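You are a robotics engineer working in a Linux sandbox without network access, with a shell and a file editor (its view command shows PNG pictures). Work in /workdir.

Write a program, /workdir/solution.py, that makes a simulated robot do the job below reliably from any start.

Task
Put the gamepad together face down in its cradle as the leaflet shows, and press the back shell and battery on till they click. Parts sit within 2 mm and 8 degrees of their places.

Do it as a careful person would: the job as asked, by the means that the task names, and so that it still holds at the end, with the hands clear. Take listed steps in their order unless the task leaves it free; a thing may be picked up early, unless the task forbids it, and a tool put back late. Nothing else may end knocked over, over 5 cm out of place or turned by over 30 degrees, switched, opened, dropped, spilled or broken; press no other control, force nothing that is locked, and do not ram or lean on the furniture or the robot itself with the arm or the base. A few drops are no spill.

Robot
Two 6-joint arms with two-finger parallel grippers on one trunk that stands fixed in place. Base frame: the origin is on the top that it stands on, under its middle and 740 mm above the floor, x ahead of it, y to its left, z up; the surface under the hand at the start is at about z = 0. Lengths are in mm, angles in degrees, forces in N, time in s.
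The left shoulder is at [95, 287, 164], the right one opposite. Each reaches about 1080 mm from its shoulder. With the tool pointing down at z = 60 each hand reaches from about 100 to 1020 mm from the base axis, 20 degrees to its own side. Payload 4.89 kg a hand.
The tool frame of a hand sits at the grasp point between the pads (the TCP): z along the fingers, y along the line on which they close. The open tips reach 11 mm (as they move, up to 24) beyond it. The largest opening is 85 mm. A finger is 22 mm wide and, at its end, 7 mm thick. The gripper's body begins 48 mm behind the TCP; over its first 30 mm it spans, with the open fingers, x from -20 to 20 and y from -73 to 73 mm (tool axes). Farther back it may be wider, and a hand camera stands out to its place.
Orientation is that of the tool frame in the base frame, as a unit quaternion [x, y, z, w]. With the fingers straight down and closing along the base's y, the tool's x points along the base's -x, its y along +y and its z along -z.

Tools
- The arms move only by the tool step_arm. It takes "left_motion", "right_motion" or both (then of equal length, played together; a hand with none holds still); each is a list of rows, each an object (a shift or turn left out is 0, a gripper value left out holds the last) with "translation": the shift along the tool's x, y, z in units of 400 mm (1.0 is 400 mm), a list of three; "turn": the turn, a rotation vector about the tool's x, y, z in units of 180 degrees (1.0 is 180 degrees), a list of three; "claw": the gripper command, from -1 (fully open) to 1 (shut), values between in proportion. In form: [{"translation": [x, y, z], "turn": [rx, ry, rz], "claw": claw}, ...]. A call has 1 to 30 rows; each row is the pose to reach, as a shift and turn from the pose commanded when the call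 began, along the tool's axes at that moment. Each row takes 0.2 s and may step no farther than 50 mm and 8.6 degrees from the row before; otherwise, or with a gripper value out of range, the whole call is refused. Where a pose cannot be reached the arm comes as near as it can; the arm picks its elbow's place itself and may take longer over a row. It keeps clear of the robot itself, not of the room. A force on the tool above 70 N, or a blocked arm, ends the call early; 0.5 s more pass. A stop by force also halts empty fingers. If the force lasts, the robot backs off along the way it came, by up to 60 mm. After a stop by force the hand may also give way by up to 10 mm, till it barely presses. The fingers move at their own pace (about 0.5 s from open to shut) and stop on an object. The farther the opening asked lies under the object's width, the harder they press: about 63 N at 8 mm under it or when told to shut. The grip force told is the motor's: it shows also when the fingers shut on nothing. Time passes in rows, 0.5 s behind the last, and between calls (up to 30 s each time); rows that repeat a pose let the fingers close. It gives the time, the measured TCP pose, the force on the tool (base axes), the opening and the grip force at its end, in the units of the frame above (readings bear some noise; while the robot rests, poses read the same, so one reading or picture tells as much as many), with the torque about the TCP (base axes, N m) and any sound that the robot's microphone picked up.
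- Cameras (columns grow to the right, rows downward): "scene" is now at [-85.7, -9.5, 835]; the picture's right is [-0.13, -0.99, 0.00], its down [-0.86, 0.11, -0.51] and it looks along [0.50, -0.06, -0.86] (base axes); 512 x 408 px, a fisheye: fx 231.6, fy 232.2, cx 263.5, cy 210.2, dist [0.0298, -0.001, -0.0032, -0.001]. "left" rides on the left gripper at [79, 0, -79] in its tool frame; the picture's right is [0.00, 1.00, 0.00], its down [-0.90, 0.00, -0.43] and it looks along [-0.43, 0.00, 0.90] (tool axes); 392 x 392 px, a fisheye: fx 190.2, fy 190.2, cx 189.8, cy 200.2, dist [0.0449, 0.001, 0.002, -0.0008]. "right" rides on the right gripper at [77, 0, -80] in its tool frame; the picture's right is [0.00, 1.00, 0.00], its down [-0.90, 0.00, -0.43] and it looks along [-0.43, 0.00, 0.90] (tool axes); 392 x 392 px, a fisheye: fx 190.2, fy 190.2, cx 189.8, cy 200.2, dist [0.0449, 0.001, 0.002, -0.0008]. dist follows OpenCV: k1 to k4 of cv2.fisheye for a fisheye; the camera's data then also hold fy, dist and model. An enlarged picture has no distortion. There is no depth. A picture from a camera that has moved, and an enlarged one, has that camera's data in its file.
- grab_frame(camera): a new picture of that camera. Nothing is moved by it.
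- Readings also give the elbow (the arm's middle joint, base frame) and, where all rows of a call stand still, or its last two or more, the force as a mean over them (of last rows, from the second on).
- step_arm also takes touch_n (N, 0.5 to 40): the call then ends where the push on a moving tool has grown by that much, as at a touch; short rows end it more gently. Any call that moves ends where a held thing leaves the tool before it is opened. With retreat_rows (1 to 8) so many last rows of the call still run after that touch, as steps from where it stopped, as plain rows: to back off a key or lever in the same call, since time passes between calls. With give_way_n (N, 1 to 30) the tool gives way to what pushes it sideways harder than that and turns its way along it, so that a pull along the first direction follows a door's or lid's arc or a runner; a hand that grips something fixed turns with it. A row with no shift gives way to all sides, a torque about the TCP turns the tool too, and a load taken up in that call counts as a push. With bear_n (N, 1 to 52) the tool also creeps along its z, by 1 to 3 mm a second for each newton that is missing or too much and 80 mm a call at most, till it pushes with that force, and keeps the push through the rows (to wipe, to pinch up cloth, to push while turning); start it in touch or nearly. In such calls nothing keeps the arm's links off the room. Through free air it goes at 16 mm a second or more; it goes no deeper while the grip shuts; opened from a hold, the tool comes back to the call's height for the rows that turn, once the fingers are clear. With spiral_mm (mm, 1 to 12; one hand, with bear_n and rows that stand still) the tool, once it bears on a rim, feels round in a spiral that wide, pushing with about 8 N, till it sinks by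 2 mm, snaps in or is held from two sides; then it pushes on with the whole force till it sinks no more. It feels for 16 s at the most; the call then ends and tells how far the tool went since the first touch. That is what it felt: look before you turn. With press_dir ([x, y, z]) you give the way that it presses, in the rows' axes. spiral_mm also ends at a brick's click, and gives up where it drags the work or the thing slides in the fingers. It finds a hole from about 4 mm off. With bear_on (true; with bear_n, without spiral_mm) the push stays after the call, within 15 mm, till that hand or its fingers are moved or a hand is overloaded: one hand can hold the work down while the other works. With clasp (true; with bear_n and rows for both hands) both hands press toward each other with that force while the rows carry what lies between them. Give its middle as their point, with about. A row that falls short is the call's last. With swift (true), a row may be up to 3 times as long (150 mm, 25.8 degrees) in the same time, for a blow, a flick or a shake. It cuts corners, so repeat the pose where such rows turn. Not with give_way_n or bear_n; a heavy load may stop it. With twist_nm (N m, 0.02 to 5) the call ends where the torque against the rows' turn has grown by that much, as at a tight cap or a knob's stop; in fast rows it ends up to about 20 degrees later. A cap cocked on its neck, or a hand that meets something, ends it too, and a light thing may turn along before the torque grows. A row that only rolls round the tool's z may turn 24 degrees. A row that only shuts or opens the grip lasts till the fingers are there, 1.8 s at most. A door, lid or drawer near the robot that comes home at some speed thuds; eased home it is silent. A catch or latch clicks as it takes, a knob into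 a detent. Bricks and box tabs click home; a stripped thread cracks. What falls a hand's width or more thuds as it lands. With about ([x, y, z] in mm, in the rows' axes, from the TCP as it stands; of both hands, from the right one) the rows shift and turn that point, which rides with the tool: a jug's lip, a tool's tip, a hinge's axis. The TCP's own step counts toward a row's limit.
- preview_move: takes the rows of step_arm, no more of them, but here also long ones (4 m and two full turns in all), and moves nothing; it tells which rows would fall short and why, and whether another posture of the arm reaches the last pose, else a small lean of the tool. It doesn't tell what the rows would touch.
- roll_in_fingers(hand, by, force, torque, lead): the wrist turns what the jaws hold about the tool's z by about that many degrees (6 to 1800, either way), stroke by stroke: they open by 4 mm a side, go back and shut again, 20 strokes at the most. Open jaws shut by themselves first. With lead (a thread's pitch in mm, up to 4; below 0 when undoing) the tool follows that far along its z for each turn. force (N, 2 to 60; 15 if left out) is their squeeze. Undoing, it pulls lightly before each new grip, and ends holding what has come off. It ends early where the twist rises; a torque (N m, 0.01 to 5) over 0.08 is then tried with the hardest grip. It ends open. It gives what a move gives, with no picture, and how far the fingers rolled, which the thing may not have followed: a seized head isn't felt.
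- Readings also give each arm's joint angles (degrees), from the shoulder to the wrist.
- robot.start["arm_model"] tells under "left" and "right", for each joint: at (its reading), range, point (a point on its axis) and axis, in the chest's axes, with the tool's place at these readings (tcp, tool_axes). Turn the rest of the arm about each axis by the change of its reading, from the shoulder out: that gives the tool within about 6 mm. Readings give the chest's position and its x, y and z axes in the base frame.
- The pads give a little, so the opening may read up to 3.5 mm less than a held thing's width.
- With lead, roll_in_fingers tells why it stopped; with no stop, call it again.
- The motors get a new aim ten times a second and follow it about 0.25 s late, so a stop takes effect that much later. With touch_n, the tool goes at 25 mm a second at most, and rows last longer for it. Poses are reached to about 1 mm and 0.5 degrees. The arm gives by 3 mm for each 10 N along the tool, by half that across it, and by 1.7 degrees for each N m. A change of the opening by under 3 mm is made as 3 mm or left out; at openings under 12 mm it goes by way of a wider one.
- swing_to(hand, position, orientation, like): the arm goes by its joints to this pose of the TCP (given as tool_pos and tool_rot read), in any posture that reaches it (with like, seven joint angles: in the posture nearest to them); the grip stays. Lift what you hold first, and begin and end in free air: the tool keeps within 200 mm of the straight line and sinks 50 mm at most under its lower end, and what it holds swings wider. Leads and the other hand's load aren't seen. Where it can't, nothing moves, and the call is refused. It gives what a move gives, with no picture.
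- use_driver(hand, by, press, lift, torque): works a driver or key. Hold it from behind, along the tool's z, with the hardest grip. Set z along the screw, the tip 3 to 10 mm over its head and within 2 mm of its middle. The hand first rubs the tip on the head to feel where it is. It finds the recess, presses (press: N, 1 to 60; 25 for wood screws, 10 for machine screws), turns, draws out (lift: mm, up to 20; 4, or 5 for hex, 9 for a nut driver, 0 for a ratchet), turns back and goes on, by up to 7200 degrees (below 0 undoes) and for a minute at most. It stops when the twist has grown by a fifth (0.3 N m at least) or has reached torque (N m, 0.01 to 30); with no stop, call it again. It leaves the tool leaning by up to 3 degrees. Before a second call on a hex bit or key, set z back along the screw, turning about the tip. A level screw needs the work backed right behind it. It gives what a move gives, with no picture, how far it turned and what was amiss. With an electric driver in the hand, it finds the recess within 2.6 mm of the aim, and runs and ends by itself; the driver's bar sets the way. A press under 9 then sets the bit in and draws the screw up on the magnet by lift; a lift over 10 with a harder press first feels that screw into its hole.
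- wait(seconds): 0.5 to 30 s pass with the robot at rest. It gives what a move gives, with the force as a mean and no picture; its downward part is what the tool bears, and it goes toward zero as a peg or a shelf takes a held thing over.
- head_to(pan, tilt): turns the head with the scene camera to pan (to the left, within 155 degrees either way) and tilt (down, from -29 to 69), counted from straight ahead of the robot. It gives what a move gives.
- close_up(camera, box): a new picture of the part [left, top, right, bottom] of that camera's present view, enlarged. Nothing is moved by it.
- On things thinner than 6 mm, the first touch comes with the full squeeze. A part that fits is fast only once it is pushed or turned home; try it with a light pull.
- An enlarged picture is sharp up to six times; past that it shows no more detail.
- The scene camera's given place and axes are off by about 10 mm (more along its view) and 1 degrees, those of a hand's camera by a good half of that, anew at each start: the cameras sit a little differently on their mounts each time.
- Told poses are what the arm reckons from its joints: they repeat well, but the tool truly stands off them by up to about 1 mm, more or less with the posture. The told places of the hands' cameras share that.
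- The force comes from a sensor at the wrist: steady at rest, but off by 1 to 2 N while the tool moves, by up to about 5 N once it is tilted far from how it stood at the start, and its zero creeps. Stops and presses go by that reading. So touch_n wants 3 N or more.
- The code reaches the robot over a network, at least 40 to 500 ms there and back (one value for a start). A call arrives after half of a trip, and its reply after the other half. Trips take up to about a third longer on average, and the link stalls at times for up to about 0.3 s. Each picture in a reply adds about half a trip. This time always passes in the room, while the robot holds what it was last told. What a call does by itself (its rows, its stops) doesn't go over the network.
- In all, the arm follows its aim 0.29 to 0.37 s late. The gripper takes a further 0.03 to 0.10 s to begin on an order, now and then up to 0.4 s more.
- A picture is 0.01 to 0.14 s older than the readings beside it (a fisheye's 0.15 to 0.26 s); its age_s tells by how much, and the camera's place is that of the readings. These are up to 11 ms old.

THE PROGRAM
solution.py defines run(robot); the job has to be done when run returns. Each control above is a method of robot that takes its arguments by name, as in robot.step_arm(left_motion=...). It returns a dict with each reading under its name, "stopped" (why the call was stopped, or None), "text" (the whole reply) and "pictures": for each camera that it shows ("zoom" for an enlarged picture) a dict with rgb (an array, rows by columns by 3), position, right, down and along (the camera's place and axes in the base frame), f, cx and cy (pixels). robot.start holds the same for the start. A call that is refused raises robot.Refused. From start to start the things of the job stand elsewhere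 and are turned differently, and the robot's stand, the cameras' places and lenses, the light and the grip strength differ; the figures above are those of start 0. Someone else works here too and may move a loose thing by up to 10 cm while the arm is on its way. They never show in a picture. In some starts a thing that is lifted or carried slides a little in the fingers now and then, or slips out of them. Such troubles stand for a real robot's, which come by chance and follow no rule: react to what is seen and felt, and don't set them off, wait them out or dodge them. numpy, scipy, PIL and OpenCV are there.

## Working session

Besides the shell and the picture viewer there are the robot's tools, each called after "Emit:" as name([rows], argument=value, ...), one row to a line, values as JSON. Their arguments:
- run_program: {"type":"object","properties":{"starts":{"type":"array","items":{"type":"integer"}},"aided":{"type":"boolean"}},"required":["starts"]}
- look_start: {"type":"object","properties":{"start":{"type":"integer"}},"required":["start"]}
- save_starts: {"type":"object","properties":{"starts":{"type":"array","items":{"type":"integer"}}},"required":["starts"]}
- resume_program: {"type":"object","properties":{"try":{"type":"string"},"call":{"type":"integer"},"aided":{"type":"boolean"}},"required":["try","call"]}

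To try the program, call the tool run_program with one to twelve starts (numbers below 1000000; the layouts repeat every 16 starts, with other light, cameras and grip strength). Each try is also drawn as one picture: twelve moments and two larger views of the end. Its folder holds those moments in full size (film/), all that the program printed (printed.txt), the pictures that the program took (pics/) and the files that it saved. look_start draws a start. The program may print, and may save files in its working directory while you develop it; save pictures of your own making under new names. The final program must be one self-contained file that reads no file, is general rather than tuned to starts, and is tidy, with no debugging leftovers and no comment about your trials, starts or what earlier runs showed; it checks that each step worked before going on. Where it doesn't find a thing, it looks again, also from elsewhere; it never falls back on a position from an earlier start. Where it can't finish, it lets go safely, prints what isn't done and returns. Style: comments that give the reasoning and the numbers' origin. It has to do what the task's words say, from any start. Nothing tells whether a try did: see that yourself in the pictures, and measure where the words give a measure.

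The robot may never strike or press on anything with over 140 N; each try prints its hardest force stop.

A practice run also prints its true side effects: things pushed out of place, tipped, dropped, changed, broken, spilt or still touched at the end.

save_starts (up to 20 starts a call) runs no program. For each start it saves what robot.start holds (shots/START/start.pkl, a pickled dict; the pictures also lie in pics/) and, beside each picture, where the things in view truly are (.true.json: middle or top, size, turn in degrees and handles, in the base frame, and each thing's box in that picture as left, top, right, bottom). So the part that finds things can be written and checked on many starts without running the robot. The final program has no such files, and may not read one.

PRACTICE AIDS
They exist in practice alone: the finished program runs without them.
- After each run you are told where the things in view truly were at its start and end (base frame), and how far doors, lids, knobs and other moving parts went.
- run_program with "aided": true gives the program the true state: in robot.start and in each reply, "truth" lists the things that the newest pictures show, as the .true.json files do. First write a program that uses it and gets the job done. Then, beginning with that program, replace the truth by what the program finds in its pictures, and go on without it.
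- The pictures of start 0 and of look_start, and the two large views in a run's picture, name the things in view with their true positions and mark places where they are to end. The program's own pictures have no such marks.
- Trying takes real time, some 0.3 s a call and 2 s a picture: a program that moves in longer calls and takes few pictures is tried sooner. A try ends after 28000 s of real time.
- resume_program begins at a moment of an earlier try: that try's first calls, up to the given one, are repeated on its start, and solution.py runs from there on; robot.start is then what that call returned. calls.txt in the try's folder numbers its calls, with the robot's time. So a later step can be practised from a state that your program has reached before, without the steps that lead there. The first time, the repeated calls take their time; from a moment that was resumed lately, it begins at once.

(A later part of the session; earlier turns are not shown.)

```bash
cd /workdir && ls -la . src runs v | head -120
```

```text
.:
total 44252
drwxr-xr-x  8 agent agent     4096 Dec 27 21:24 .
drwxr-xr-x 22 root  root      4096 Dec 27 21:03 ..
-rw-r--r--  1 agent agent 30918958 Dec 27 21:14 C6.pkl
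-rw-r--r--  1 agent agent 14307719 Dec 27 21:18 C7.pkl
-rwxr-xr-x  1 agent agent      259 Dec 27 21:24 build.sh
-rw-r--r--  1 agent agent     2485 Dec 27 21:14 cal0.py
-rw-r--r--  1 agent agent      184 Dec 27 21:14 cal2.npy
-rw-r--r--  1 agent agent     2512 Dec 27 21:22 dev.py
-rw-r--r--  1 agent agent     3520 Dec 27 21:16 lib0.py
-rw-r--r--  1 agent agent     1067 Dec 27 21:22 m1.py
-rwxr-xr-x  1 agent agent       83 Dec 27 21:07 mk.sh
drwxr-xr-x  2 agent agent     4096 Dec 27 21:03 pics
drwxr-xr-x  8 agent agent     4096 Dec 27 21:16 runs
drwxr-xr-x 18 agent agent     4096 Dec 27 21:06 shots
-rw-r--r--  1 agent agent     4987 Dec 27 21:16 solution.py
drwxr-xr-x  2 agent agent     4096 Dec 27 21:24 src
drwxr-xr-x  3 agent agent     4096 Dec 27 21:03 start0
-rw-r--r--  1 agent agent     1467 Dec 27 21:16 t1.py
drwxr-xr-x  2 agent agent     4096 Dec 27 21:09 v
-rw-r--r--  1 agent agent     2977 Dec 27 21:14 vis0.py

runs:
total 32
drwxr-xr-x 8 agent agent 4096 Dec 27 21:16 .
drwxr-xr-x 8 agent agent 4096 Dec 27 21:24 ..
drwxr-xr-x 4 agent agent 4096 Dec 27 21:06 002_start2
drwxr-xr-x 4 agent agent 4096 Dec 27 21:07 003_start2
drwxr-xr-x 4 agent agent 4096 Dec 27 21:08 004_start2
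drwxr-xr-x 4 agent agent 4096 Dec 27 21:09 005_start2
drwxr-xr-x 4 agent agent 4096 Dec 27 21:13 006_start2
drwxr-xr-x 4 agent agent 4096 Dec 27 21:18 007_start2

src:
total 48
drwxr-xr-x 2 agent agent  4096 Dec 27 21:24 .
drwxr-xr-x 8 agent agent  4096 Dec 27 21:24 ..
-rw-r--r-- 1 agent agent  8087 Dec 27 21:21 a_geometry.py
-rw-r--r-- 1 agent agent  4552 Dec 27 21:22 b_parts.py
-rw-r--r-- 1 agent agent  7923 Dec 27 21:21 c_vision.py
-rw-r--r-- 1 agent agent 12385 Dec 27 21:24 d_arm.py

v:
total 7572
drwxr-xr-x 2 agent agent    4096 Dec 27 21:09 .
drwxr-xr-x 8 agent agent    4096 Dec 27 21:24 ..
-rw-r--r-- 1 agent agent 2145804 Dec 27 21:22 a.png
-rw-r--r-- 1 agent agent 4834246 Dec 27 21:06 all.png
-rw-r--r-- 1 agent agent  759267 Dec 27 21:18 b.png
```

```bash
cd /workdir && cat src/a_geometry.py src/b_parts.py
```

```text
import cv2
import numpy as np
from scipy.spatial.transform import Rotation

# ---------------------------------------------------------------------------
# Geometry. Lengths are in mm, angles in degrees, poses are 4x4 matrices.
# ---------------------------------------------------------------------------

X, Y, Z = np.eye(3)


def unit(v):
    v = np.asarray(v, float)
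    return v / (np.linalg.norm(v, axis=-1, keepdims=True) + 1e-12)


def rot(axis, degrees=None):
    """Rotation about an axis, or by a rotation vector in degrees."""
    vector = np.asarray(axis, float) if degrees is None else unit(axis) * degrees
    return cv2.Rodrigues(np.radians(vector))[0]


def rotvec(R):
    return np.degrees(Rotation.from_matrix(R).as_rotvec())


def pose(p=(0, 0, 0), R=None):
    T = np.eye(4)
    T[:3, 3] = p
    if R is not None:
        T[:3, :3] = R
    return T


def inv(T):
    return pose(-T[:3, :3].T @ T[:3, 3], T[:3, :3].T)


def apply(T, points):
    return np.asarray(points, float) @ T[:3, :3].T + T[:3, 3]


def shifted(T, by):
    return pose(T[:3, 3] + by, T[:3, :3])


def flat(x, y, z, yaw=0.0):
    return pose((x, y, z), rot(Z, yaw))


def heading(v):
    return np.degrees(np.arctan2(v[1], v[0]))


def angle_between(a, b):
    return np.degrees(np.arccos(np.clip(unit(a) @ unit(b), -1, 1)))


def tilt_of(T):
    return angle_between(T[:3, 2], Z)


def wrap(degrees, period=360.0):
    return (degrees + period / 2) % period - period / 2


def turn_onto(a, b):
    """The least rotation that takes direction a to direction b."""
    axis = np.cross(a, b)
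    if np.linalg.norm(axis) < 1e-9:
        axis = np.cross(a, X if abs(unit(a)[0]) < 0.9 else Y)
    return rot(axis, angle_between(a, b))


def levelled(T):
    return pose(T[:3, 3], turn_onto(T[:3, 2], Z) @ T[:3, :3])


def arc(cx, cy, r, start, end):
    a = np.radians(np.linspace(start, end, max(2, int(abs(end - start) / 10) + 1)))
    return np.stack([cx + r * np.cos(a), cy + r * np.sin(a)], 1)


def circle(cx, cy, r):
    return arc(cx, cy, r, 0, 360)[:-1]


def rectangle(x0, x1, y0, y1, r=0.0):
    if not r:
        return np.array([[x1, y1], [x0, y1], [x0, y0], [x1, y0]], float)
    return np.vstack([arc(x1 - r, y1 - r, r, 0, 90), arc(x0 + r, y1 - r, r, 90, 180),
                      arc(x0 + r, y0 + r, r, 180, 270), arc(x1 - r, y0 + r, r, 270, 360)])


def cross(cx, cy, length, width):
    a, b = length / 2, width / 2
    arm = np.array([[a, -b], [a, b], [b, b]])
    return np.vstack([arm @ rot(Z, 90 * k)[:2, :2].T for k in range(4)]) + [cx, cy]


def mirrored(half):
    """The whole outline from its half at y > 0, both running counter-clockwise."""
    return np.vstack([half, half[::-1] * [1, -1]])


class Solid:
    """A part's shape as a stack of prisms (outline, z0, z1, holes), with points along its edges.

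    Each edge point has a tangent and the normals of the two faces that meet there. From these
    and a voxel copy of the shape follows which of the points a camera sees.
    """

    def __init__(self, prisms, spacing=1.0, voxel=0.25):
        self.prisms = [(np.asarray(p[0], float), p[1], p[2], p[3] if len(p) > 3 else []) for p in prisms]
        self.corners = np.vstack([np.c_[outline, np.full(len(outline), z)]
                                  for outline, z0, z1, _ in self.prisms for z in (z0, z1)])
        self.low, self.high = self.corners.min(0), self.corners.max(0)
        self.middle = (self.low + self.high) / 2
        self.radius = np.linalg.norm(self.corners - self.middle, axis=1).max()
        self.voxel = voxel
        self._fill_voxels()
        edges = []
        for outline, z0, z1, holes in self.prisms:
            for contour in [outline] + [np.asarray(h, float)[::-1] for h in holes]:
                edges += self._edges_of(contour, z0, z1, spacing)
        self.group = np.concatenate([np.full(len(e[0]), k) for k, e in enumerate(edges)])
        self.points, self.tangents, self.face_a, self.face_b, self.smooth = map(np.concatenate, zip(*edges))
        self.outside = self.points + 1.6 * voxel * unit(self.face_a + self.face_b)
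        # Where two prisms meet flush or in a hollow corner, there is no edge to be seen.
        aside = 1.3 * voxel * (self.face_a - self.face_b) * ~self.smooth[:, None]
        exposed = ~(self.contains(self.outside) | self.contains(self.points + aside)
                    & aside.any(1) | self.contains(self.points - aside) & aside.any(1))
        for name in ('group', 'points', 'tangents', 'face_a', 'face_b', 'smooth', 'outside'):
            setattr(self, name, getattr(self, name)[exposed])

    def _fill_voxels(self):
        self.origin = self.low - 2 * self.voxel
        size = np.ceil((self.high - self.origin) / self.voxel).astype(int) + 3
        self.filled = np.zeros(size, bool)
        heights = self.origin[2] + self.voxel * np.arange(size[2])
        for outline, z0, z1, holes in self.prisms:
            layer = np.zeros(size[:2], np.uint8)
            for value, contour in [(1, outline)] + [(0, h) for h in holes]:
                cells = (np.asarray(contour) - self.origin[:2]) / self.voxel
                cv2.fillPoly(layer, [np.round(cells[:, ::-1] * 16).astype(np.int32)], value, shift=4)
            self.filled[:, :, (heights >= z0) & (heights <= z1)] |= layer[:, :, None] > 0

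    @staticmethod
    def _edges_of(contour, z0, z1, spacing):
        sides = np.roll(contour, -1, 0) - contour
        lengths = np.linalg.norm(sides, axis=1)
        contour, sides, lengths = (a[lengths > 1e-6] for a in (contour, sides, lengths))
        tangents = np.c_[unit(sides), np.zeros(len(sides))]
        normals = np.cross(tangents, Z)
        ends = np.cumsum(lengths)
        count = max(8, int(ends[-1] / spacing))
        along = (np.arange(count) + 0.5) * ends[-1] / count
        k = np.searchsorted(ends, along)
        xy = contour[k] + sides[k] * (1 - (ends[k] - along) / lengths[k])[:, None]
        edges = [(np.c_[xy, np.full(count, z)], tangents[k], normals[k], np.tile(up * Z, (count, 1)),
                  np.zeros(count, bool)) for z, up in ((z1, 1), (z0, -1))]
        # Upright edges: corners, and on round walls the lines that can become the outline.
        rungs = max(1, int((z1 - z0) / spacing))
        heights = z0 + (np.arange(rungs) + 0.5) * (z1 - z0) / rungs
        before = np.roll(normals, 1, 0)
        k = np.repeat(np.arange(len(contour)), rungs)
        smooth = (normals * before).sum(1) > np.cos(np.radians(35))
        edges.append((np.c_[contour[k], np.tile(heights, len(contour))], np.tile(Z, (len(k), 1)),
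                      normals[k], before[k], smooth[k]))
        return edges

    def contains(self, points):
        cells = np.round((points - self.origin) / self.voxel).astype(np.int32)
        np.clip(cells, 0, np.array(self.filled.shape) - 1, out=cells)
        return self.filled[cells[..., 0], cells[..., 1], cells[..., 2]]

    def hides(self, points, eye):
        """Whether this solid lies between each point and the eye (both in its own frame)."""
        rays = unit(eye - points)
        with np.errstate(divide='ignore', invalid='ignore'):
            a, b = (self.low - points) / rays, (self.high - points) / rays
        near = np.maximum(np.nanmax(np.minimum(a, b), axis=1), 0)
        far = np.nanmin(np.maximum(a, b), axis=1)
        through = np.nonzero(far > near)[0]
        hidden = np.zeros(len(points), bool)
        if len(through):
            steps = near[through, None] + np.linspace(0, 1, 32) * (far - near)[through, None]
            hidden[through] = self.contains(points[through, None] + steps[..., None] * rays[through, None]).any(1)
        return hidden

    def seen_from(self, eye):
        """Indices of the edge points seen from the eye, and which of them lie on an outline."""
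        rays = eye - self.points
        front_a, front_b = (rays * self.face_a).sum(1) > 0, (rays * self.face_b).sum(1) > 0
        outline = front_a != front_b
        k = np.nonzero(outline | (front_a & ~self.smooth))[0]
        k = k[~self.hides(self.outside[k], eye)]
        return k, outline[k]


def tip_depth(opening):
    """How far the finger tips reach beyond the TCP: they swing on links 57 mm long."""
    return np.sqrt(57.15 ** 2 - (opening / 2 - 5.3) ** 2) - 32.3


def hand_boxes(opening):
    """Boxes (low, high corner in tool axes) round the pads, the links behind them and the body."""
    tip, half = tip_depth(opening), opening / 2
    boxes = [(np.array([-20, -73, -200]), np.array([20, 73, -46]))]
    for low, high in (((-11.6, half - 0.4, tip - 39), (11.6, half + 8, tip + 0.6)),
                      ((-8, half + 7, tip - 39), (8, half + 16, tip - 5)),
                      ((-19, min(half + 2, 12), -60), (19, half + 30, tip - 33))):
        boxes += [(np.array(low), np.array(high)),
                  (np.array([low[0], -high[1], low[2]]), np.array([high[0], -low[1], high[2]]))]
    return boxes


def shell_outline(grow=0.0):
    """Both shells' outline: x runs toward the shoulder keys, y to the left as it lies in the cradle."""
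    return mirrored(np.vstack([arc(25, 62, 14 + grow, 0, 90), arc(-3, 62, 14 + grow, 90, 110),
                               arc(-15, 52, 24 + grow, 78, 248), arc(-26.9, 20.6, 9.9 - grow, 68, 0)]))


def face_shell():
    holes = [circle(6 + dx, 47.5 + dy, 6) for dx, dy in ((12.5, 0), (-12.5, 0), (0, 12.5), (0, -12.5))]
    home = [circle(18, 0, 6), rectangle(-5.6, -0.4, 3.7, 14.3), rectangle(-5.6, -0.4, -14.3, -3.7)]
    plus = [cross(6, -47.5, 24.6, 8.6)]
    wall = np.vstack([[[39, 54.5]], shell_outline(), [[39, -54.5], [37, -54.5]], shell_outline(-2)[::-1], [[37, 54.5]]])
    prisms = [(shell_outline(), 0, 2.5, holes + home + plus), (wall, 2.5, 10), (rectangle(37, 39, -25, 25), 2.5, 10),
              (circle(6, 47.5, 21), 2.5, 5, holes), (rectangle(-12, 28, -19, 19), 2.5, 5, home),
              (circle(6, -47.5, 17), 2.5, 5, plus),
              (rectangle(35.2, 36.7, -5, 5), 2.5, 14), (rectangle(-14.7, -13.2, -5, 5), 2.5, 14)]
    for s in (1, -1):
        prisms += [(circle(-26, 52 * s, 9.2), 2.5, 9, [circle(-26, 52 * s, 8)]),
                   (circle(18, 15 * s, 3.5), 5, 15), (circle(18, 15 * s, 1.7), 15, 19.5),
                   (rectangle(29, 30.6, 39.5 * s - 10, 39.5 * s + 10), 2.5, 8),
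                   (rectangle(7, 17, 73 * s - 0.75, 73 * s + 0.75), 2.5, 14)]
        prisms += [(circle(6 + dx, 47.5 * s + dy, 1.6), 2.5, 14.5) for dx in (14.2, -14.2) for dy in (14.2, -14.2)]
    return Solid(prisms, 1.5, 0.4)


def cradle():
    pocket = shell_outline(0.5)
    pocket = pocket[(pocket[:, 1] > 28)]
    cheek = np.vstack([[[39.5, 58], [48, 58]], arc(40, 78, 8, 0, 90), arc(-40, 78, 8, 90, 180), [[-48, 28]], pocket[::-1]])
    return Solid([(rectangle(-53, 53, -91, 91), 2, 6), (rectangle(-48, 48, -86, 86, 8), 6, 14, [shell_outline(-4.5)]),
                  (cheek, 14, 19), ((cheek * [1, -1])[::-1], 14, 19)], 1.5, 0.5)


def back_shell():
    return Solid([(shell_outline(), 0, 14), (rectangle(-7, 31, -31, 31, 1.5), 14, 18, [rectangle(-4.5, 28.5, -28.5, 28.5)])],
                 1.5, 0.4)


def circuit_board():
    return Solid([(rectangle(-20, 20, -66, 66, 6), 0, 1.6, [circle(10, 15, 2.25), circle(10, -15, 2.25)]),
                  (rectangle(-2.5, 10.5, -45, -27), 1.6, 4), (rectangle(-13.5, -2.5, -5.5, 5.5), 1.6, 2.8),
                  (rectangle(-17.5, -12.5, 45.5, 54.5), 1.6, 5), (rectangle(-17.5, -12.5, -54.5, -45.5), 1.6, 5)], 1.0, 0.3)


def contact_pad():
    quarter = np.vstack([arc(0, 0, 21, -37, 37), arc(14.2, 14.2, 2.75, -30, -240)])
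    outline = np.vstack([quarter @ rot(Z, 90 * k)[:2, :2].T for k in range(4)])
    domes = [(circle(dx, dy, r), z0, z1) for dx, dy in ((12.5, 0), (-12.5, 0), (0, 12.5), (0, -12.5))
             for r, z0, z1 in ((4.8, 2.5, 4.4), (2.8, 4.4, 5))]
    return Solid([(outline, 0, 2.5)] + domes, 1.0, 0.25)


def battery():
    return Solid([(rectangle(-16, 16, -28, 28, 1.5), 0, 14)], 1.0, 0.4)


def button():
    return Solid([(circle(0, 0, 4.6), 0, 0.8), (circle(0, 0, 5.5), 0.8, 8), (circle(0, 0, 6.8), 8, 13)], 0.8)


def motor():
    return Solid([(circle(0, 0, 6.5), 0, 0.8), (circle(0, 0, 7.4), 0.8, 13), (circle(0, 0, 5.8), 13, 18)], 0.8)


def cross_key():
    return Solid([(cross(0, 0, 23.6, 7.6), 0, 8), (circle(0, 0, 14.5), 8, 11.5), (circle(0, 0, 2.7), 11.5, 13)], 0.8)


def menu_strip():
    return Solid([(rectangle(-2.2, 2.2, 4.2, 13.8), 0, 8), (rectangle(-2.2, 2.2, -13.8, -4.2), 0, 8),
                  (rectangle(-6, 6, -16, 16), 8, 12)], 0.8)


def shoulder_key():
    return Solid([(rectangle(-6, -1, -18, 18), 0, 10), (rectangle(-1, 6, -14, 14), 0, 9)], 0.8)
```

```bash
cd /workdir && cat src/c_vision.py src/d_arm.py; cat dev.py build.sh
```

```text
# ---------------------------------------------------------------------------
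# Pictures, and fitting a shape's edges to them
# ---------------------------------------------------------------------------

class Picture:
    """A picture with its camera's pose (x right, y down, z along the view)."""

    def __init__(self, data, camera):
        self.rgb = np.ascontiguousarray(data['rgb'])
        self.camera = camera
        self.f = np.array([data['f'], data.get('fy', data['f'])], float)
        self.centre = np.array([data['cx'], data['cy']], float)
        self.dist = np.asarray(data['dist'], float) if data.get('model') == 'fisheye' else None
        self.tool, self.opening = None, None
        self._smooth = None

    @property
    def eye(self):
        return self.camera[:3, 3]

    @property
    def smooth(self):
        if self._smooth is None:
            # The square root lifts dark edges, as on the black parts, without much lifting the grain.
            self._smooth = cv2.GaussianBlur(20 * np.sqrt(self.rgb.astype(np.float32) + 12), (0, 0), 0.8)
        return self._smooth

    def project(self, points):
        d = (np.asarray(points, float) - self.eye) @ self.camera[:3, :3]
        if self.dist is None:
            return self.centre + self.f * d[..., :2] / np.maximum(d[..., 2:], 1e-3)
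        r = np.linalg.norm(d[..., :2], axis=-1, keepdims=True) + 1e-9
        theta = np.arctan2(r, d[..., 2:])
        bent = theta * np.polyval(np.r_[self.dist[::-1], 1], theta ** 2)
        return self.centre + self.f * d[..., :2] * bent / r

    def px_per_mm(self, point):
        return self.f[0] / max((point - self.eye) @ self.camera[:3, 2], 1.0)

    def inside(self, pixels, margin=2.0):
        height, width = self.rgb.shape[:2]
        return ((pixels >= margin) & (pixels <= np.array([width, height]) - 1 - margin)).all(-1)

    def behind_hand(self, points):
        """Whether the hand that carries the camera hides these points."""
        if self.tool is None:
            return np.zeros(np.shape(points)[:-1], bool)
        to_tool = inv(self.tool)
        eye = apply(to_tool, self.eye)
        rays = apply(to_tool, points) - eye
        rays[rays == 0] = 1e-9
        hidden = np.zeros(rays.shape[:-1], bool)
        for low, high in hand_boxes(self.opening):
            a, b = (low - eye) / rays, (high - eye) / rays
            enter, leave = np.minimum(a, b).max(-1), np.maximum(a, b).min(-1)
            hidden |= (enter < leave) & (enter < 1) & (leave > 0)
        return hidden


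def sample(image, pixels):
    pixels = np.asarray(pixels, np.float32)
    return cv2.remap(image, pixels[..., 0], pixels[..., 1], cv2.INTER_LINEAR, borderMode=cv2.BORDER_REPLICATE)


class Edges:
    """The edge points of a solid that one picture shows, and the picture's edges next to them."""

    def __init__(self, picture, solid, T, others=(), keep=None):
        self.picture = picture
        k, outline = solid.seen_from(apply(inv(T), picture.eye))
        world = apply(T, solid.points[k])
        shown = picture.inside(picture.project(world), 3) & ~picture.behind_hand(apply(T, solid.outside[k]))
        for other, place in others:
            shown &= ~other.hides(apply(inv(place) @ T, solid.outside[k]), apply(inv(place), picture.eye))
        if keep is not None:
            shown &= keep[k]
        self.index, self.outline = k[shown], outline[shown]
        self.points, self.tangents = solid.points[self.index], solid.tangents[self.index]
        self.scale = picture.px_per_mm(apply(T, solid.middle))

    def __len__(self):
        return len(self.points)

    def in_picture(self, T):
        """The points' pixels, and the edges' unit tangents and normals there."""
        pixels = self.picture.project(apply(T, self.points))
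        along = unit(self.picture.project(apply(T, self.points + 0.3 * self.tangents)) - pixels)
        return pixels, along, along[:, ::-1] * [1, -1]

    def match(self, T, reach):
        """Finds for each point the picture's edge within reach (mm): strong and near ones win."""
        pixels, along, self.normals = self.in_picture(T)
        span = max(reach * self.scale, 2.0)
        offsets = np.arange(-np.ceil(span) - 2, np.ceil(span) + 3)
        line = pixels[:, None] + offsets[None, :, None] * self.normals[:, None]
        a, b, c = (sample(self.picture.smooth, line + s * along[:, None]) for s in (-1.5, 0, 1.5))
        profile = (a + b + c) / 3
        step = np.linalg.norm(profile[:, 2:] - profile[:, :-2], axis=2)
        # An edge that crosses ours, like a line of the mat, also changes along it.
        crossing = np.linalg.norm(c - a, axis=2)[:, 1:-1] / 1.5
        left, mid, right = step[:, :-2], step[:, 1:-1], step[:, 2:]
        peak = (mid >= left) & (mid > right) & (mid > 1.5 * crossing[:, 1:-1]) & (mid > EDGE_FLOOR)
        strength = mid / (mid + 4 * EDGE_FLOOR)
        best = (peak * strength * np.exp(-(offsets[2:-2] / span) ** 2)).argmax(1)
        row = np.arange(len(best))
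        left, mid, right = left[row, best], mid[row, best], right[row, best]
        fine = np.clip(0.5 * (left - right) / np.minimum(left - 2 * mid + right, -1e-6), -0.5, 0.5)
        self.found = pixels + (offsets[2:-2][best] + fine)[:, None] * self.normals
        self.weights = (peak * strength)[row, best] * np.where(self.outline, 1.0, 0.5)

    def misses(self, T):
        """How far (mm) each point lies off the edge that was found for it."""
        return ((self.picture.project(apply(T, self.points)) - self.found) * self.normals).sum(1) / self.scale


EDGE_FLOOR = 5.0          # colour step over two pixels that stands clear of the cameras' grain
FREE = np.eye(6)          # ways a pose may change in a fit: shifts, then turns, in base axes
LYING = FREE[:, [0, 1, 5]]
UPRIGHT = FREE[:, [0, 1, 2, 5]]


def nudged(T, pivot, change):
    R = rot(change[3:])
    return pose(pivot + change[:3] + R @ (T[:3, 3] - pivot), R @ T[:3, :3])


def robust_step(residuals, jacobian, weights, reach, damping=1e-3):
    """A Gauss-Newton step that ignores points far off the rest (Cauchy weights)."""
    step = np.zeros(jacobian.shape[1])
    for _ in range(4):
        w = weights / (1 + ((residuals + jacobian @ step) / (0.3 * reach)) ** 2)
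        weighted = jacobian.T * w
        step = -np.linalg.solve(weighted @ jacobian + damping * np.eye(len(step)), weighted @ residuals)
    return step


class Fit:
    """A fitted pose, and how well the pictures bear it out (0 to 1)."""

    def __init__(self, T, support, count):
        self.T, self.support, self.count = T, support, count


def fit_pose(pictures, solid, T, ways=FREE, reaches=(2.5, 1.5, 1.0, 0.6, 0.4), others=(), keep=None):
    """Moves the solid from pose T until its edges lie on the pictures' edges."""
    seen_at = None
    for reach in reaches:
        if seen_at is None or np.abs(apply(T, solid.corners) - apply(seen_at, solid.corners)).max() > 0.7:
            views = [v for v in (Edges(p, solid, T, others, keep) for p in pictures) if len(v) >= 5]
            seen_at = T
        if not views:
            return Fit(T, 0.0, 0)
        if not ways.shape[1]:
            break
        for view in views:
            view.match(T, reach)
        pivot = apply(T, solid.middle)
        here, *moved = (np.concatenate([v.misses(nudged(T, pivot, 0.01 * way)) for v in views])
                        for way in [np.zeros(6)] + list(ways.T))
        jacobian = (np.array(moved) - here).T / 0.01
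        step = robust_step(here, jacobian, np.concatenate([v.weights for v in views]), reach, 0.02)
        T = nudged(T, pivot, ways @ step)
    support, total = 0.0, 0.0
    for view in views:
        view.match(T, 0.5)
        tolerance = max(0.3, 1.0 / view.scale)
        support += (view.weights * np.exp(-(view.misses(T) / tolerance) ** 2)).sum()
        total += np.where(view.outline, 1.0, 0.5).sum()
    return Fit(T, support / total, total)


# ---------------------------------------------------------------------------
# The arms
# ---------------------------------------------------------------------------

DOWN = np.diag([-1.0, 1.0, -1.0])    # fingers down, closing along y, camera on the robot's side
ROW_MM, ROW_DEG = 40.0, 7.5          # under step_arm's limits of 50 mm and 8.6 degrees a row
TRAVEL_Z = 110.0                     # TCP height that clears everything on the table but the leaflet
CAMERA_AT = np.array([77.0, 0.0, -80.0])     # a hand camera's nominal place in tool axes,
CAMERA_LEAN = 25.5                           # and its lean toward the fingers


class Failed(Exception):
    """A step that could not be done."""


class Lost(Failed):
    """The part is no longer between the fingers."""


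def tool_rotation(yaw, pitch=0.0):
    """Fingers down, turned by yaw; with pitch > 0 the camera's side is raised."""
    return rot(Z, yaw) @ rot(Y, pitch) @ DOWN


def yaw_and_lean(R):
    """Splits a tool rotation into a turn about the vertical and the lean that remains."""
    lean = turn_onto(-Z, R[:, 2])
    yaw = heading((lean.T @ R @ DOWN)[:, 0])
    return yaw, rotvec(rot(Z, -yaw) @ R @ DOWN)


def straight(start, end, step=ROW_MM):
    """Poses on the straight way to end, at most one row apart."""
    turn = rotvec(end[:3, :3] @ start[:3, :3].T)
    shift = end[:3, 3] - start[:3, 3]
    count = int(np.ceil(max(np.linalg.norm(shift) / step, np.linalg.norm(turn) / ROW_DEG, 1)))
    return [pose(start[:3, 3] + shift * k / count, rot(turn * k / count) @ start[:3, :3])
            for k in range(1, count + 1)]


class Chain:
    """An arm's kinematics, from the joint axes that the robot tells."""

    def __init__(self, model, chest):
        turning = [k for k, axis in enumerate(model['axis']) if np.any(axis)]
        self.turning = turning
        self.zero = np.array(model['at'], float)[turning]
        self.limits = np.array(model['range'], float)[turning]
        self.points = apply(chest, model['point'])[turning]
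        self.axes = unit(np.array(model['axis'])[turning] @ chest[:3, :3].T)
        axes = Rotation.from_matrix(np.array(model['tool_axes']).T).as_matrix()
        self.tool = chest @ pose(model['tcp'], axes)
        self.base = self.points[0] * [1, 1, 0]

    def forward(self, joints):
        """The tool's pose, and each joint's point and axis."""
        T, points, axes = np.eye(4), np.empty((6, 3)), np.empty((6, 3))
        for k in range(6):
            points[k], axes[k] = apply(T, self.points[k]), T[:3, :3] @ self.axes[k]
            R = cv2.Rodrigues(self.axes[k] * np.radians(joints[k] - self.zero[k]))[0]
            T = T @ pose(self.points[k] - R @ self.points[k], R)
        return T @ self.tool, points, axes

    def solve(self, target, joints):
        """The joints, near the given ones, that reach the target, with their points; else None."""
        for _ in range(12):
            T, points, axes = self.forward(joints)
            turn = cv2.Rodrigues(target[:3, :3] @ T[:3, :3].T)[0].ravel()
            error = np.r_[target[:3, 3] - T[:3, 3], 200 * turn]
            if np.abs(error).max() < 1.0:
                inside = (joints > self.limits[:, 0] + 2) & (joints < self.limits[:, 1] - 2)
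                return (joints, points) if inside.all() else None
            jacobian = np.vstack([np.cross(axes, T[:3, 3] - points).T, 200 * axes.T])
            step = np.degrees(np.linalg.solve(jacobian.T @ jacobian + np.eye(6), jacobian.T @ error))
            joints = joints + step * min(1.0, 25 / np.abs(step).max())
        return None


class Rig:
    """The robot with its latest readings, and what is known of the room."""

    def __init__(self, robot):
        self.robot = robot
        self.reading = robot.start
        self.wall_y = -540.0      # until the cradle is found: a wall may stand this near the right arm's foot
        self.left, self.right = Arm(self, 'left'), Arm(self, 'right')

    def call(self, tool, **arguments):
        reply = getattr(self.robot, tool)(**arguments)
        if 'left_tool_pos' in reply:
            self.reading = reply
        return reply


class Arm:
    def __init__(self, rig, side):
        self.rig, self.side = rig, side
        start = rig.robot.start
        chest = pose(start['chest position'], np.array(start['chest axes'], float).T)
        self.chain = Chain(start['arm_model'][side], chest)
        self.lens = start['pictures'][side]
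        self.mount = pose(CAMERA_AT, rot(Y, -CAMERA_LEAN) @ rot(Z, 90))
        self.told_offsets = []
        self.correction = np.eye(4)
        self.calibrated = False

    def read(self, name):
        return self.rig.reading[self.side + '_' + name]

    @property
    def pose(self):
        return pose(self.read('tool_pos'), Rotation.from_quat(self.read('tool_rot')).as_matrix())

    @property
    def joints(self):
        return np.array(self.read('joint angles'), float)[self.chain.turning]

    @property
    def opening(self):
        return float(self.read('grip_width'))

    # Planning

    def trace(self, poses, joints=None):
        """The joints at the end of these poses; None if one is out of reach or too near the room."""
        joints = self.joints if joints is None else joints
        for T in poses:
            solved = self.chain.solve(T, joints)
            if solved is None or not self.clear_of_room(T, solved[1]):
                return None
            joints = solved[0]
        return joints

    def clear_of_room(self, T, points):
        # The joints' housings are 60 mm in radius; 25 mm more are kept free.
        links = np.vstack([points[2:], points[2] + points[1] - points[0]])
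        hand = apply(T, [[0, 0, 0], [0, 60, -60], [0, -60, -60], CAMERA_AT, [0, 0, -160]])
        if links[:, 1].min() < self.rig.wall_y + 85 or hand[:, 1].min() < self.rig.wall_y + 50:
            return False
        # The leaflet leans back from x = 480 on the table to x = 650 at its top, 265 mm up.
        for spots, radius in ((hand, 25), (points[3:], 70)):
            if ((spots[:, 2] < 265 + radius) & (spots[:, 0] > 480 + 0.64 * spots[:, 2] - radius)).any():
                return False
        return True

    def sweep(self, start, end, whole_turns):
        """Poses on an arc round the arm's foot, so that the hand never cuts close to it."""
        a, b = start[:3, 3] - self.chain.base, end[:3, 3] - self.chain.base
        (yaw_a, lean_a), (yaw_b, lean_b) = yaw_and_lean(start[:3, :3]), yaw_and_lean(end[:3, :3])
        first = np.r_[np.hypot(*a[:2]), heading(a), a[2], yaw_a, lean_a]
        change = np.r_[np.hypot(*b[:2]), heading(b), b[2], yaw_b, lean_b] - first
        change[3] = wrap(change[3]) + 360 * whole_turns
        way = np.linalg.norm([change[0], np.radians(change[1]) * (first[0] + max(change[0], 0)), change[2]])
        count = int(np.ceil(max(way / ROW_MM, np.linalg.norm(change[3:]) / ROW_DEG, 1)))
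        steps = first + np.arange(1, count + 1)[:, None] / count * change
        return [pose(self.chain.base + rot(Z, s[1]) @ [s[0], 0, s[2]], rot(Z, s[3]) @ rot(s[4:]) @ DOWN)
                for s in steps]

    def routes(self, start, end, height):
        """Ways from start to end: up, over and down, with the hand turning either way round."""
        for lift in (0, 70, 160):
            over_start, over_end = (shifted(T, Z * max(0, height + lift - T[2, 3])) for T in (start, end))
            for whole_turns in (0, 1, -1):
                middle = self.sweep(over_start, over_end, whole_turns)
                yield straight(start, over_start)[:-1] + [over_start] + middle + straight(over_end, end)

    def plan(self, end, then=(), opening=None, height=TRAVEL_Z):
        """A way to end that the arm can go, and from which it can go on through the poses of then."""
        onward = [T for a, b in zip([end, *then], then) for T in straight(a, b)]
        previews = 0
        for route in self.routes(self.pose, end, height):
            if self.trace(route + onward) is not None:
                if self.self_clear(route + onward, opening):
                    return route
                previews += 1
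                if previews == 2:
                    break
        return None

    def self_clear(self, poses, opening=None):
        """Asks the robot whether it would meet itself or its stand on the way."""
        stride = int(np.ceil(len(poses) / 30))
        reply = self.rig.call('preview_move', **{self.side + '_motion': self.rows(poses[::-stride][::-1], opening)})
        return 'fall short' not in reply['text']

    # Moving

    def rows(self, poses, opening=None):
        back = inv(self.pose)
        rows = [{'translation': ((back @ T)[:3, 3] / 400).tolist(), 'turn': (rotvec((back @ T)[:3, :3]) / 180).tolist()}
                for T in poses]
        if opening is not None:
            for row in rows:
                row['claw'] = float(np.clip(1 - opening / 42.5, -1, 1))
        return rows

    def play(self, poses, opening=None, **options):
        """Goes through the poses; gives the reason if the robot stopped early."""
        while poses:
            # A call holds 30 rows, and a row's turn is counted from the call's start.
            count = 20 if len(poses) > 24 else len(poses)
            reply = self.rig.call('step_arm', **{self.side + '_motion': self.rows(poses[:count], opening)}, **options)
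            if reply['stopped']:
                return reply['stopped']
            poses = poses[count:]
        return None

    def follow(self, poses, opening=None):
        """Goes through the poses in free air, and comes to rest so that a picture is of that place."""
        stopped = self.play(poses + poses[-1:] * 2, opening)
        if stopped:
            raise (Lost if 'left the' in stopped else Failed)(stopped)
        if np.linalg.norm(self.pose[:3, 3] - poses[-1][:3, 3]) > 8:
            raise Failed('the %s arm fell short of its aim' % self.side)

    def move(self, end, opening=None, step=ROW_MM):
        self.follow(straight(self.pose, end, step), opening)

    def travel(self, end, opening=None, height=TRAVEL_Z):
        route = self.plan(end, opening=opening, height=height)
        if route is None:
            raise Failed('no way for the %s arm' % self.side)
        self.follow(route, opening)

    # The hand's camera

    def told_camera(self, data):
        axes = Rotation.from_matrix(np.stack([data['right'], data['down'], data['along']], 1)).as_matrix()
        return pose(data['position'], axes)

    def picture(self, data):
        """The picture with its camera's true pose.

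        The told camera pose is finer than the told tool pose, but stands off it by a fixed shift.
        """
        told = self.told_camera(data)
        self.told_offsets.append(told[:3, 3] - apply(self.pose, CAMERA_AT))
        told = shifted(told, -np.mean(self.told_offsets, 0))
        picture = Picture(data, told @ self.correction)
        picture.told = told
        picture.tool, picture.opening = told @ inv(self.mount), self.opening
        return picture

    def grab(self):
        return self.picture(self.rig.call('grab_frame', camera=self.side)['pictures'][self.side])

    def zoom(self, points, margin=5.0):
        """An enlarged picture that holds these points, with a margin (mm) round them."""
        wide = Picture(self.lens, self.pose @ self.mount @ self.correction)
        points = np.atleast_2d(points)
        pixels = wide.project(points)
        size = np.array(wide.rgb.shape[1::-1])
        # Past six times an enlarged picture shows no more detail.
        half = np.ptp(pixels, axis=0).max() / 2 + margin * wide.f[0] / np.linalg.norm(points.mean(0) - wide.eye)
        half = np.clip(half, size.min() / 12, size.min() / 2 - 1)
        centre = np.clip((pixels.min(0) + pixels.max(0)) / 2, half, size - half)
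        box = [int(round(v)) for v in (*(centre - half), *(centre + half))]
        return self.picture(self.rig.call('close_up', camera=self.side, box=box)['pictures']['zoom'])

    def viewpoint(self, target, distance, yaw, pitch, above_fingers=15.0):
        """The tool pose from which the camera sees the target, some degrees off its axis, clear of the fingers."""
        R = tool_rotation(yaw, pitch)
        sight = R @ rot(Y, above_fingers - CAMERA_LEAN) @ Z
        return pose(np.asarray(target) - distance * sight - R @ CAMERA_AT, R)
import pickle,glob,time
import numpy as np
np.set_printoptions(precision=2,suppress=True,linewidth=170)
for f in sorted(glob.glob('/workdir/src/[a-y]_*.py')): exec(compile(open(f).read(),f,'exec'))
def P(d):
    p=Picture(d,pose(d['position'],np.stack([d['right'],d['down'],d['along']],1)))
    if 'tool' in d: p.tool=pose(*d['tool']); p.opening=d.get('w',85)
    return p
def draw(p,items,s=2,g=1.0,crop=None,others=()):
    im=cv2.resize((255*(p.rgb/255.)**(1/g)).astype(np.uint8),None,fx=s,fy=s,interpolation=cv2.INTER_CUBIC)
    for solid,T in items:
        e=Edges(p,solid,T,others)
        if not len(e): continue
        for q,o in zip(p.project(apply(T,e.points)),e.outline):
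            cv2.circle(im,tuple(np.round(((q+.5)*s-.5)*8).astype(int)),8,(255,0,0) if o else (0,128,255),-1,cv2.LINE_AA,3)
    if crop: c=int(crop*s); im=im[c:-c,c:-c]
    return im[::-1,::-1]
def save(n,im): cv2.imwrite('/workdir/v/'+n+'.png',np.ascontiguousarray(im[...,::-1]))
def tile(ims,n):
    h=max(i.shape[0] for i in ims); w=max(i.shape[1] for i in ims)
    ims=[np.pad(i,((0,h-i.shape[0]),(0,w-i.shape[1]),(0,0))) for i in ims]; ims+=[ims[0]*0]*(-len(ims)%n)
    return np.vstack([np.hstack(ims[i:i+n]) for i in range(0,len(ims),n)])
def show(T): return '%s yaw %.1f tilt %.1f'%(T[:3,3],heading(T[:3,0]),tilt_of(T))
def dims(pics,solid,Ts,reaches=(1.5,1,.6,.4),groups=None,minn=12):
    """per edge group: shift (dx,dy,dz) and growth"""
    import copy
    if not isinstance(Ts,list): Ts=[Ts]*len(pics)
    for g in np.unique(solid.group):
        if g%3==2 or (groups and g not in groups): continue
        V=[(Edges(p,solid,T,keep=solid.group==g),T) for p,T in zip(pics,Ts)]; V=[(v,T) for v,T in V if len(v)>2]
        if sum(len(v) for v,_ in V)<minn: continue
        x=np.zeros(4)
        def setp(x):
            for v,T in V: v.points=solid.points[v.index]+x[:3]+x[3]*solid.face_a[v.index]
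        def mis(x): setp(x); return np.concatenate([v.misses(T) for v,T in V])
        for r in reaches:
            setp(x)
            for v,T in V: v.match(T,r)
            h=mis(x); J=np.array([mis(x+.01*e)-h for e in np.eye(4)]).T/.01; w=np.concatenate([v.weights for v,_ in V])
            x=x+robust_step(h,J,w,r,0.05)
        h=mis(x); q=solid.points[solid.group==g]
        sup=(w*np.exp(-(h/.2)**2)).mean()
        if sup>.15 and abs(x).max()>.17: print(' %s c%.0f,%.0f z%.1f s%.0fx%.0f -> %.1f %.1f %.1f g%.2f s%.1f'%('T' if g%3==0 else 'B',*((q.max(0)+q.min(0))/2)[:2],q[0,2],*np.ptp(q,axis=0)[:2],*x,sup))
#!/bin/bash
# build.sh [test file]: src parts + test run() -> solution.py ; without argument uses src/z_run.py
cd /workdir
if [ -n "$1" ]; then cat src/[a-y]_*.py "$@" > solution.py; else cat src/[a-z]_*.py > solution.py; fi
python3 -m py_compile solution.py
```

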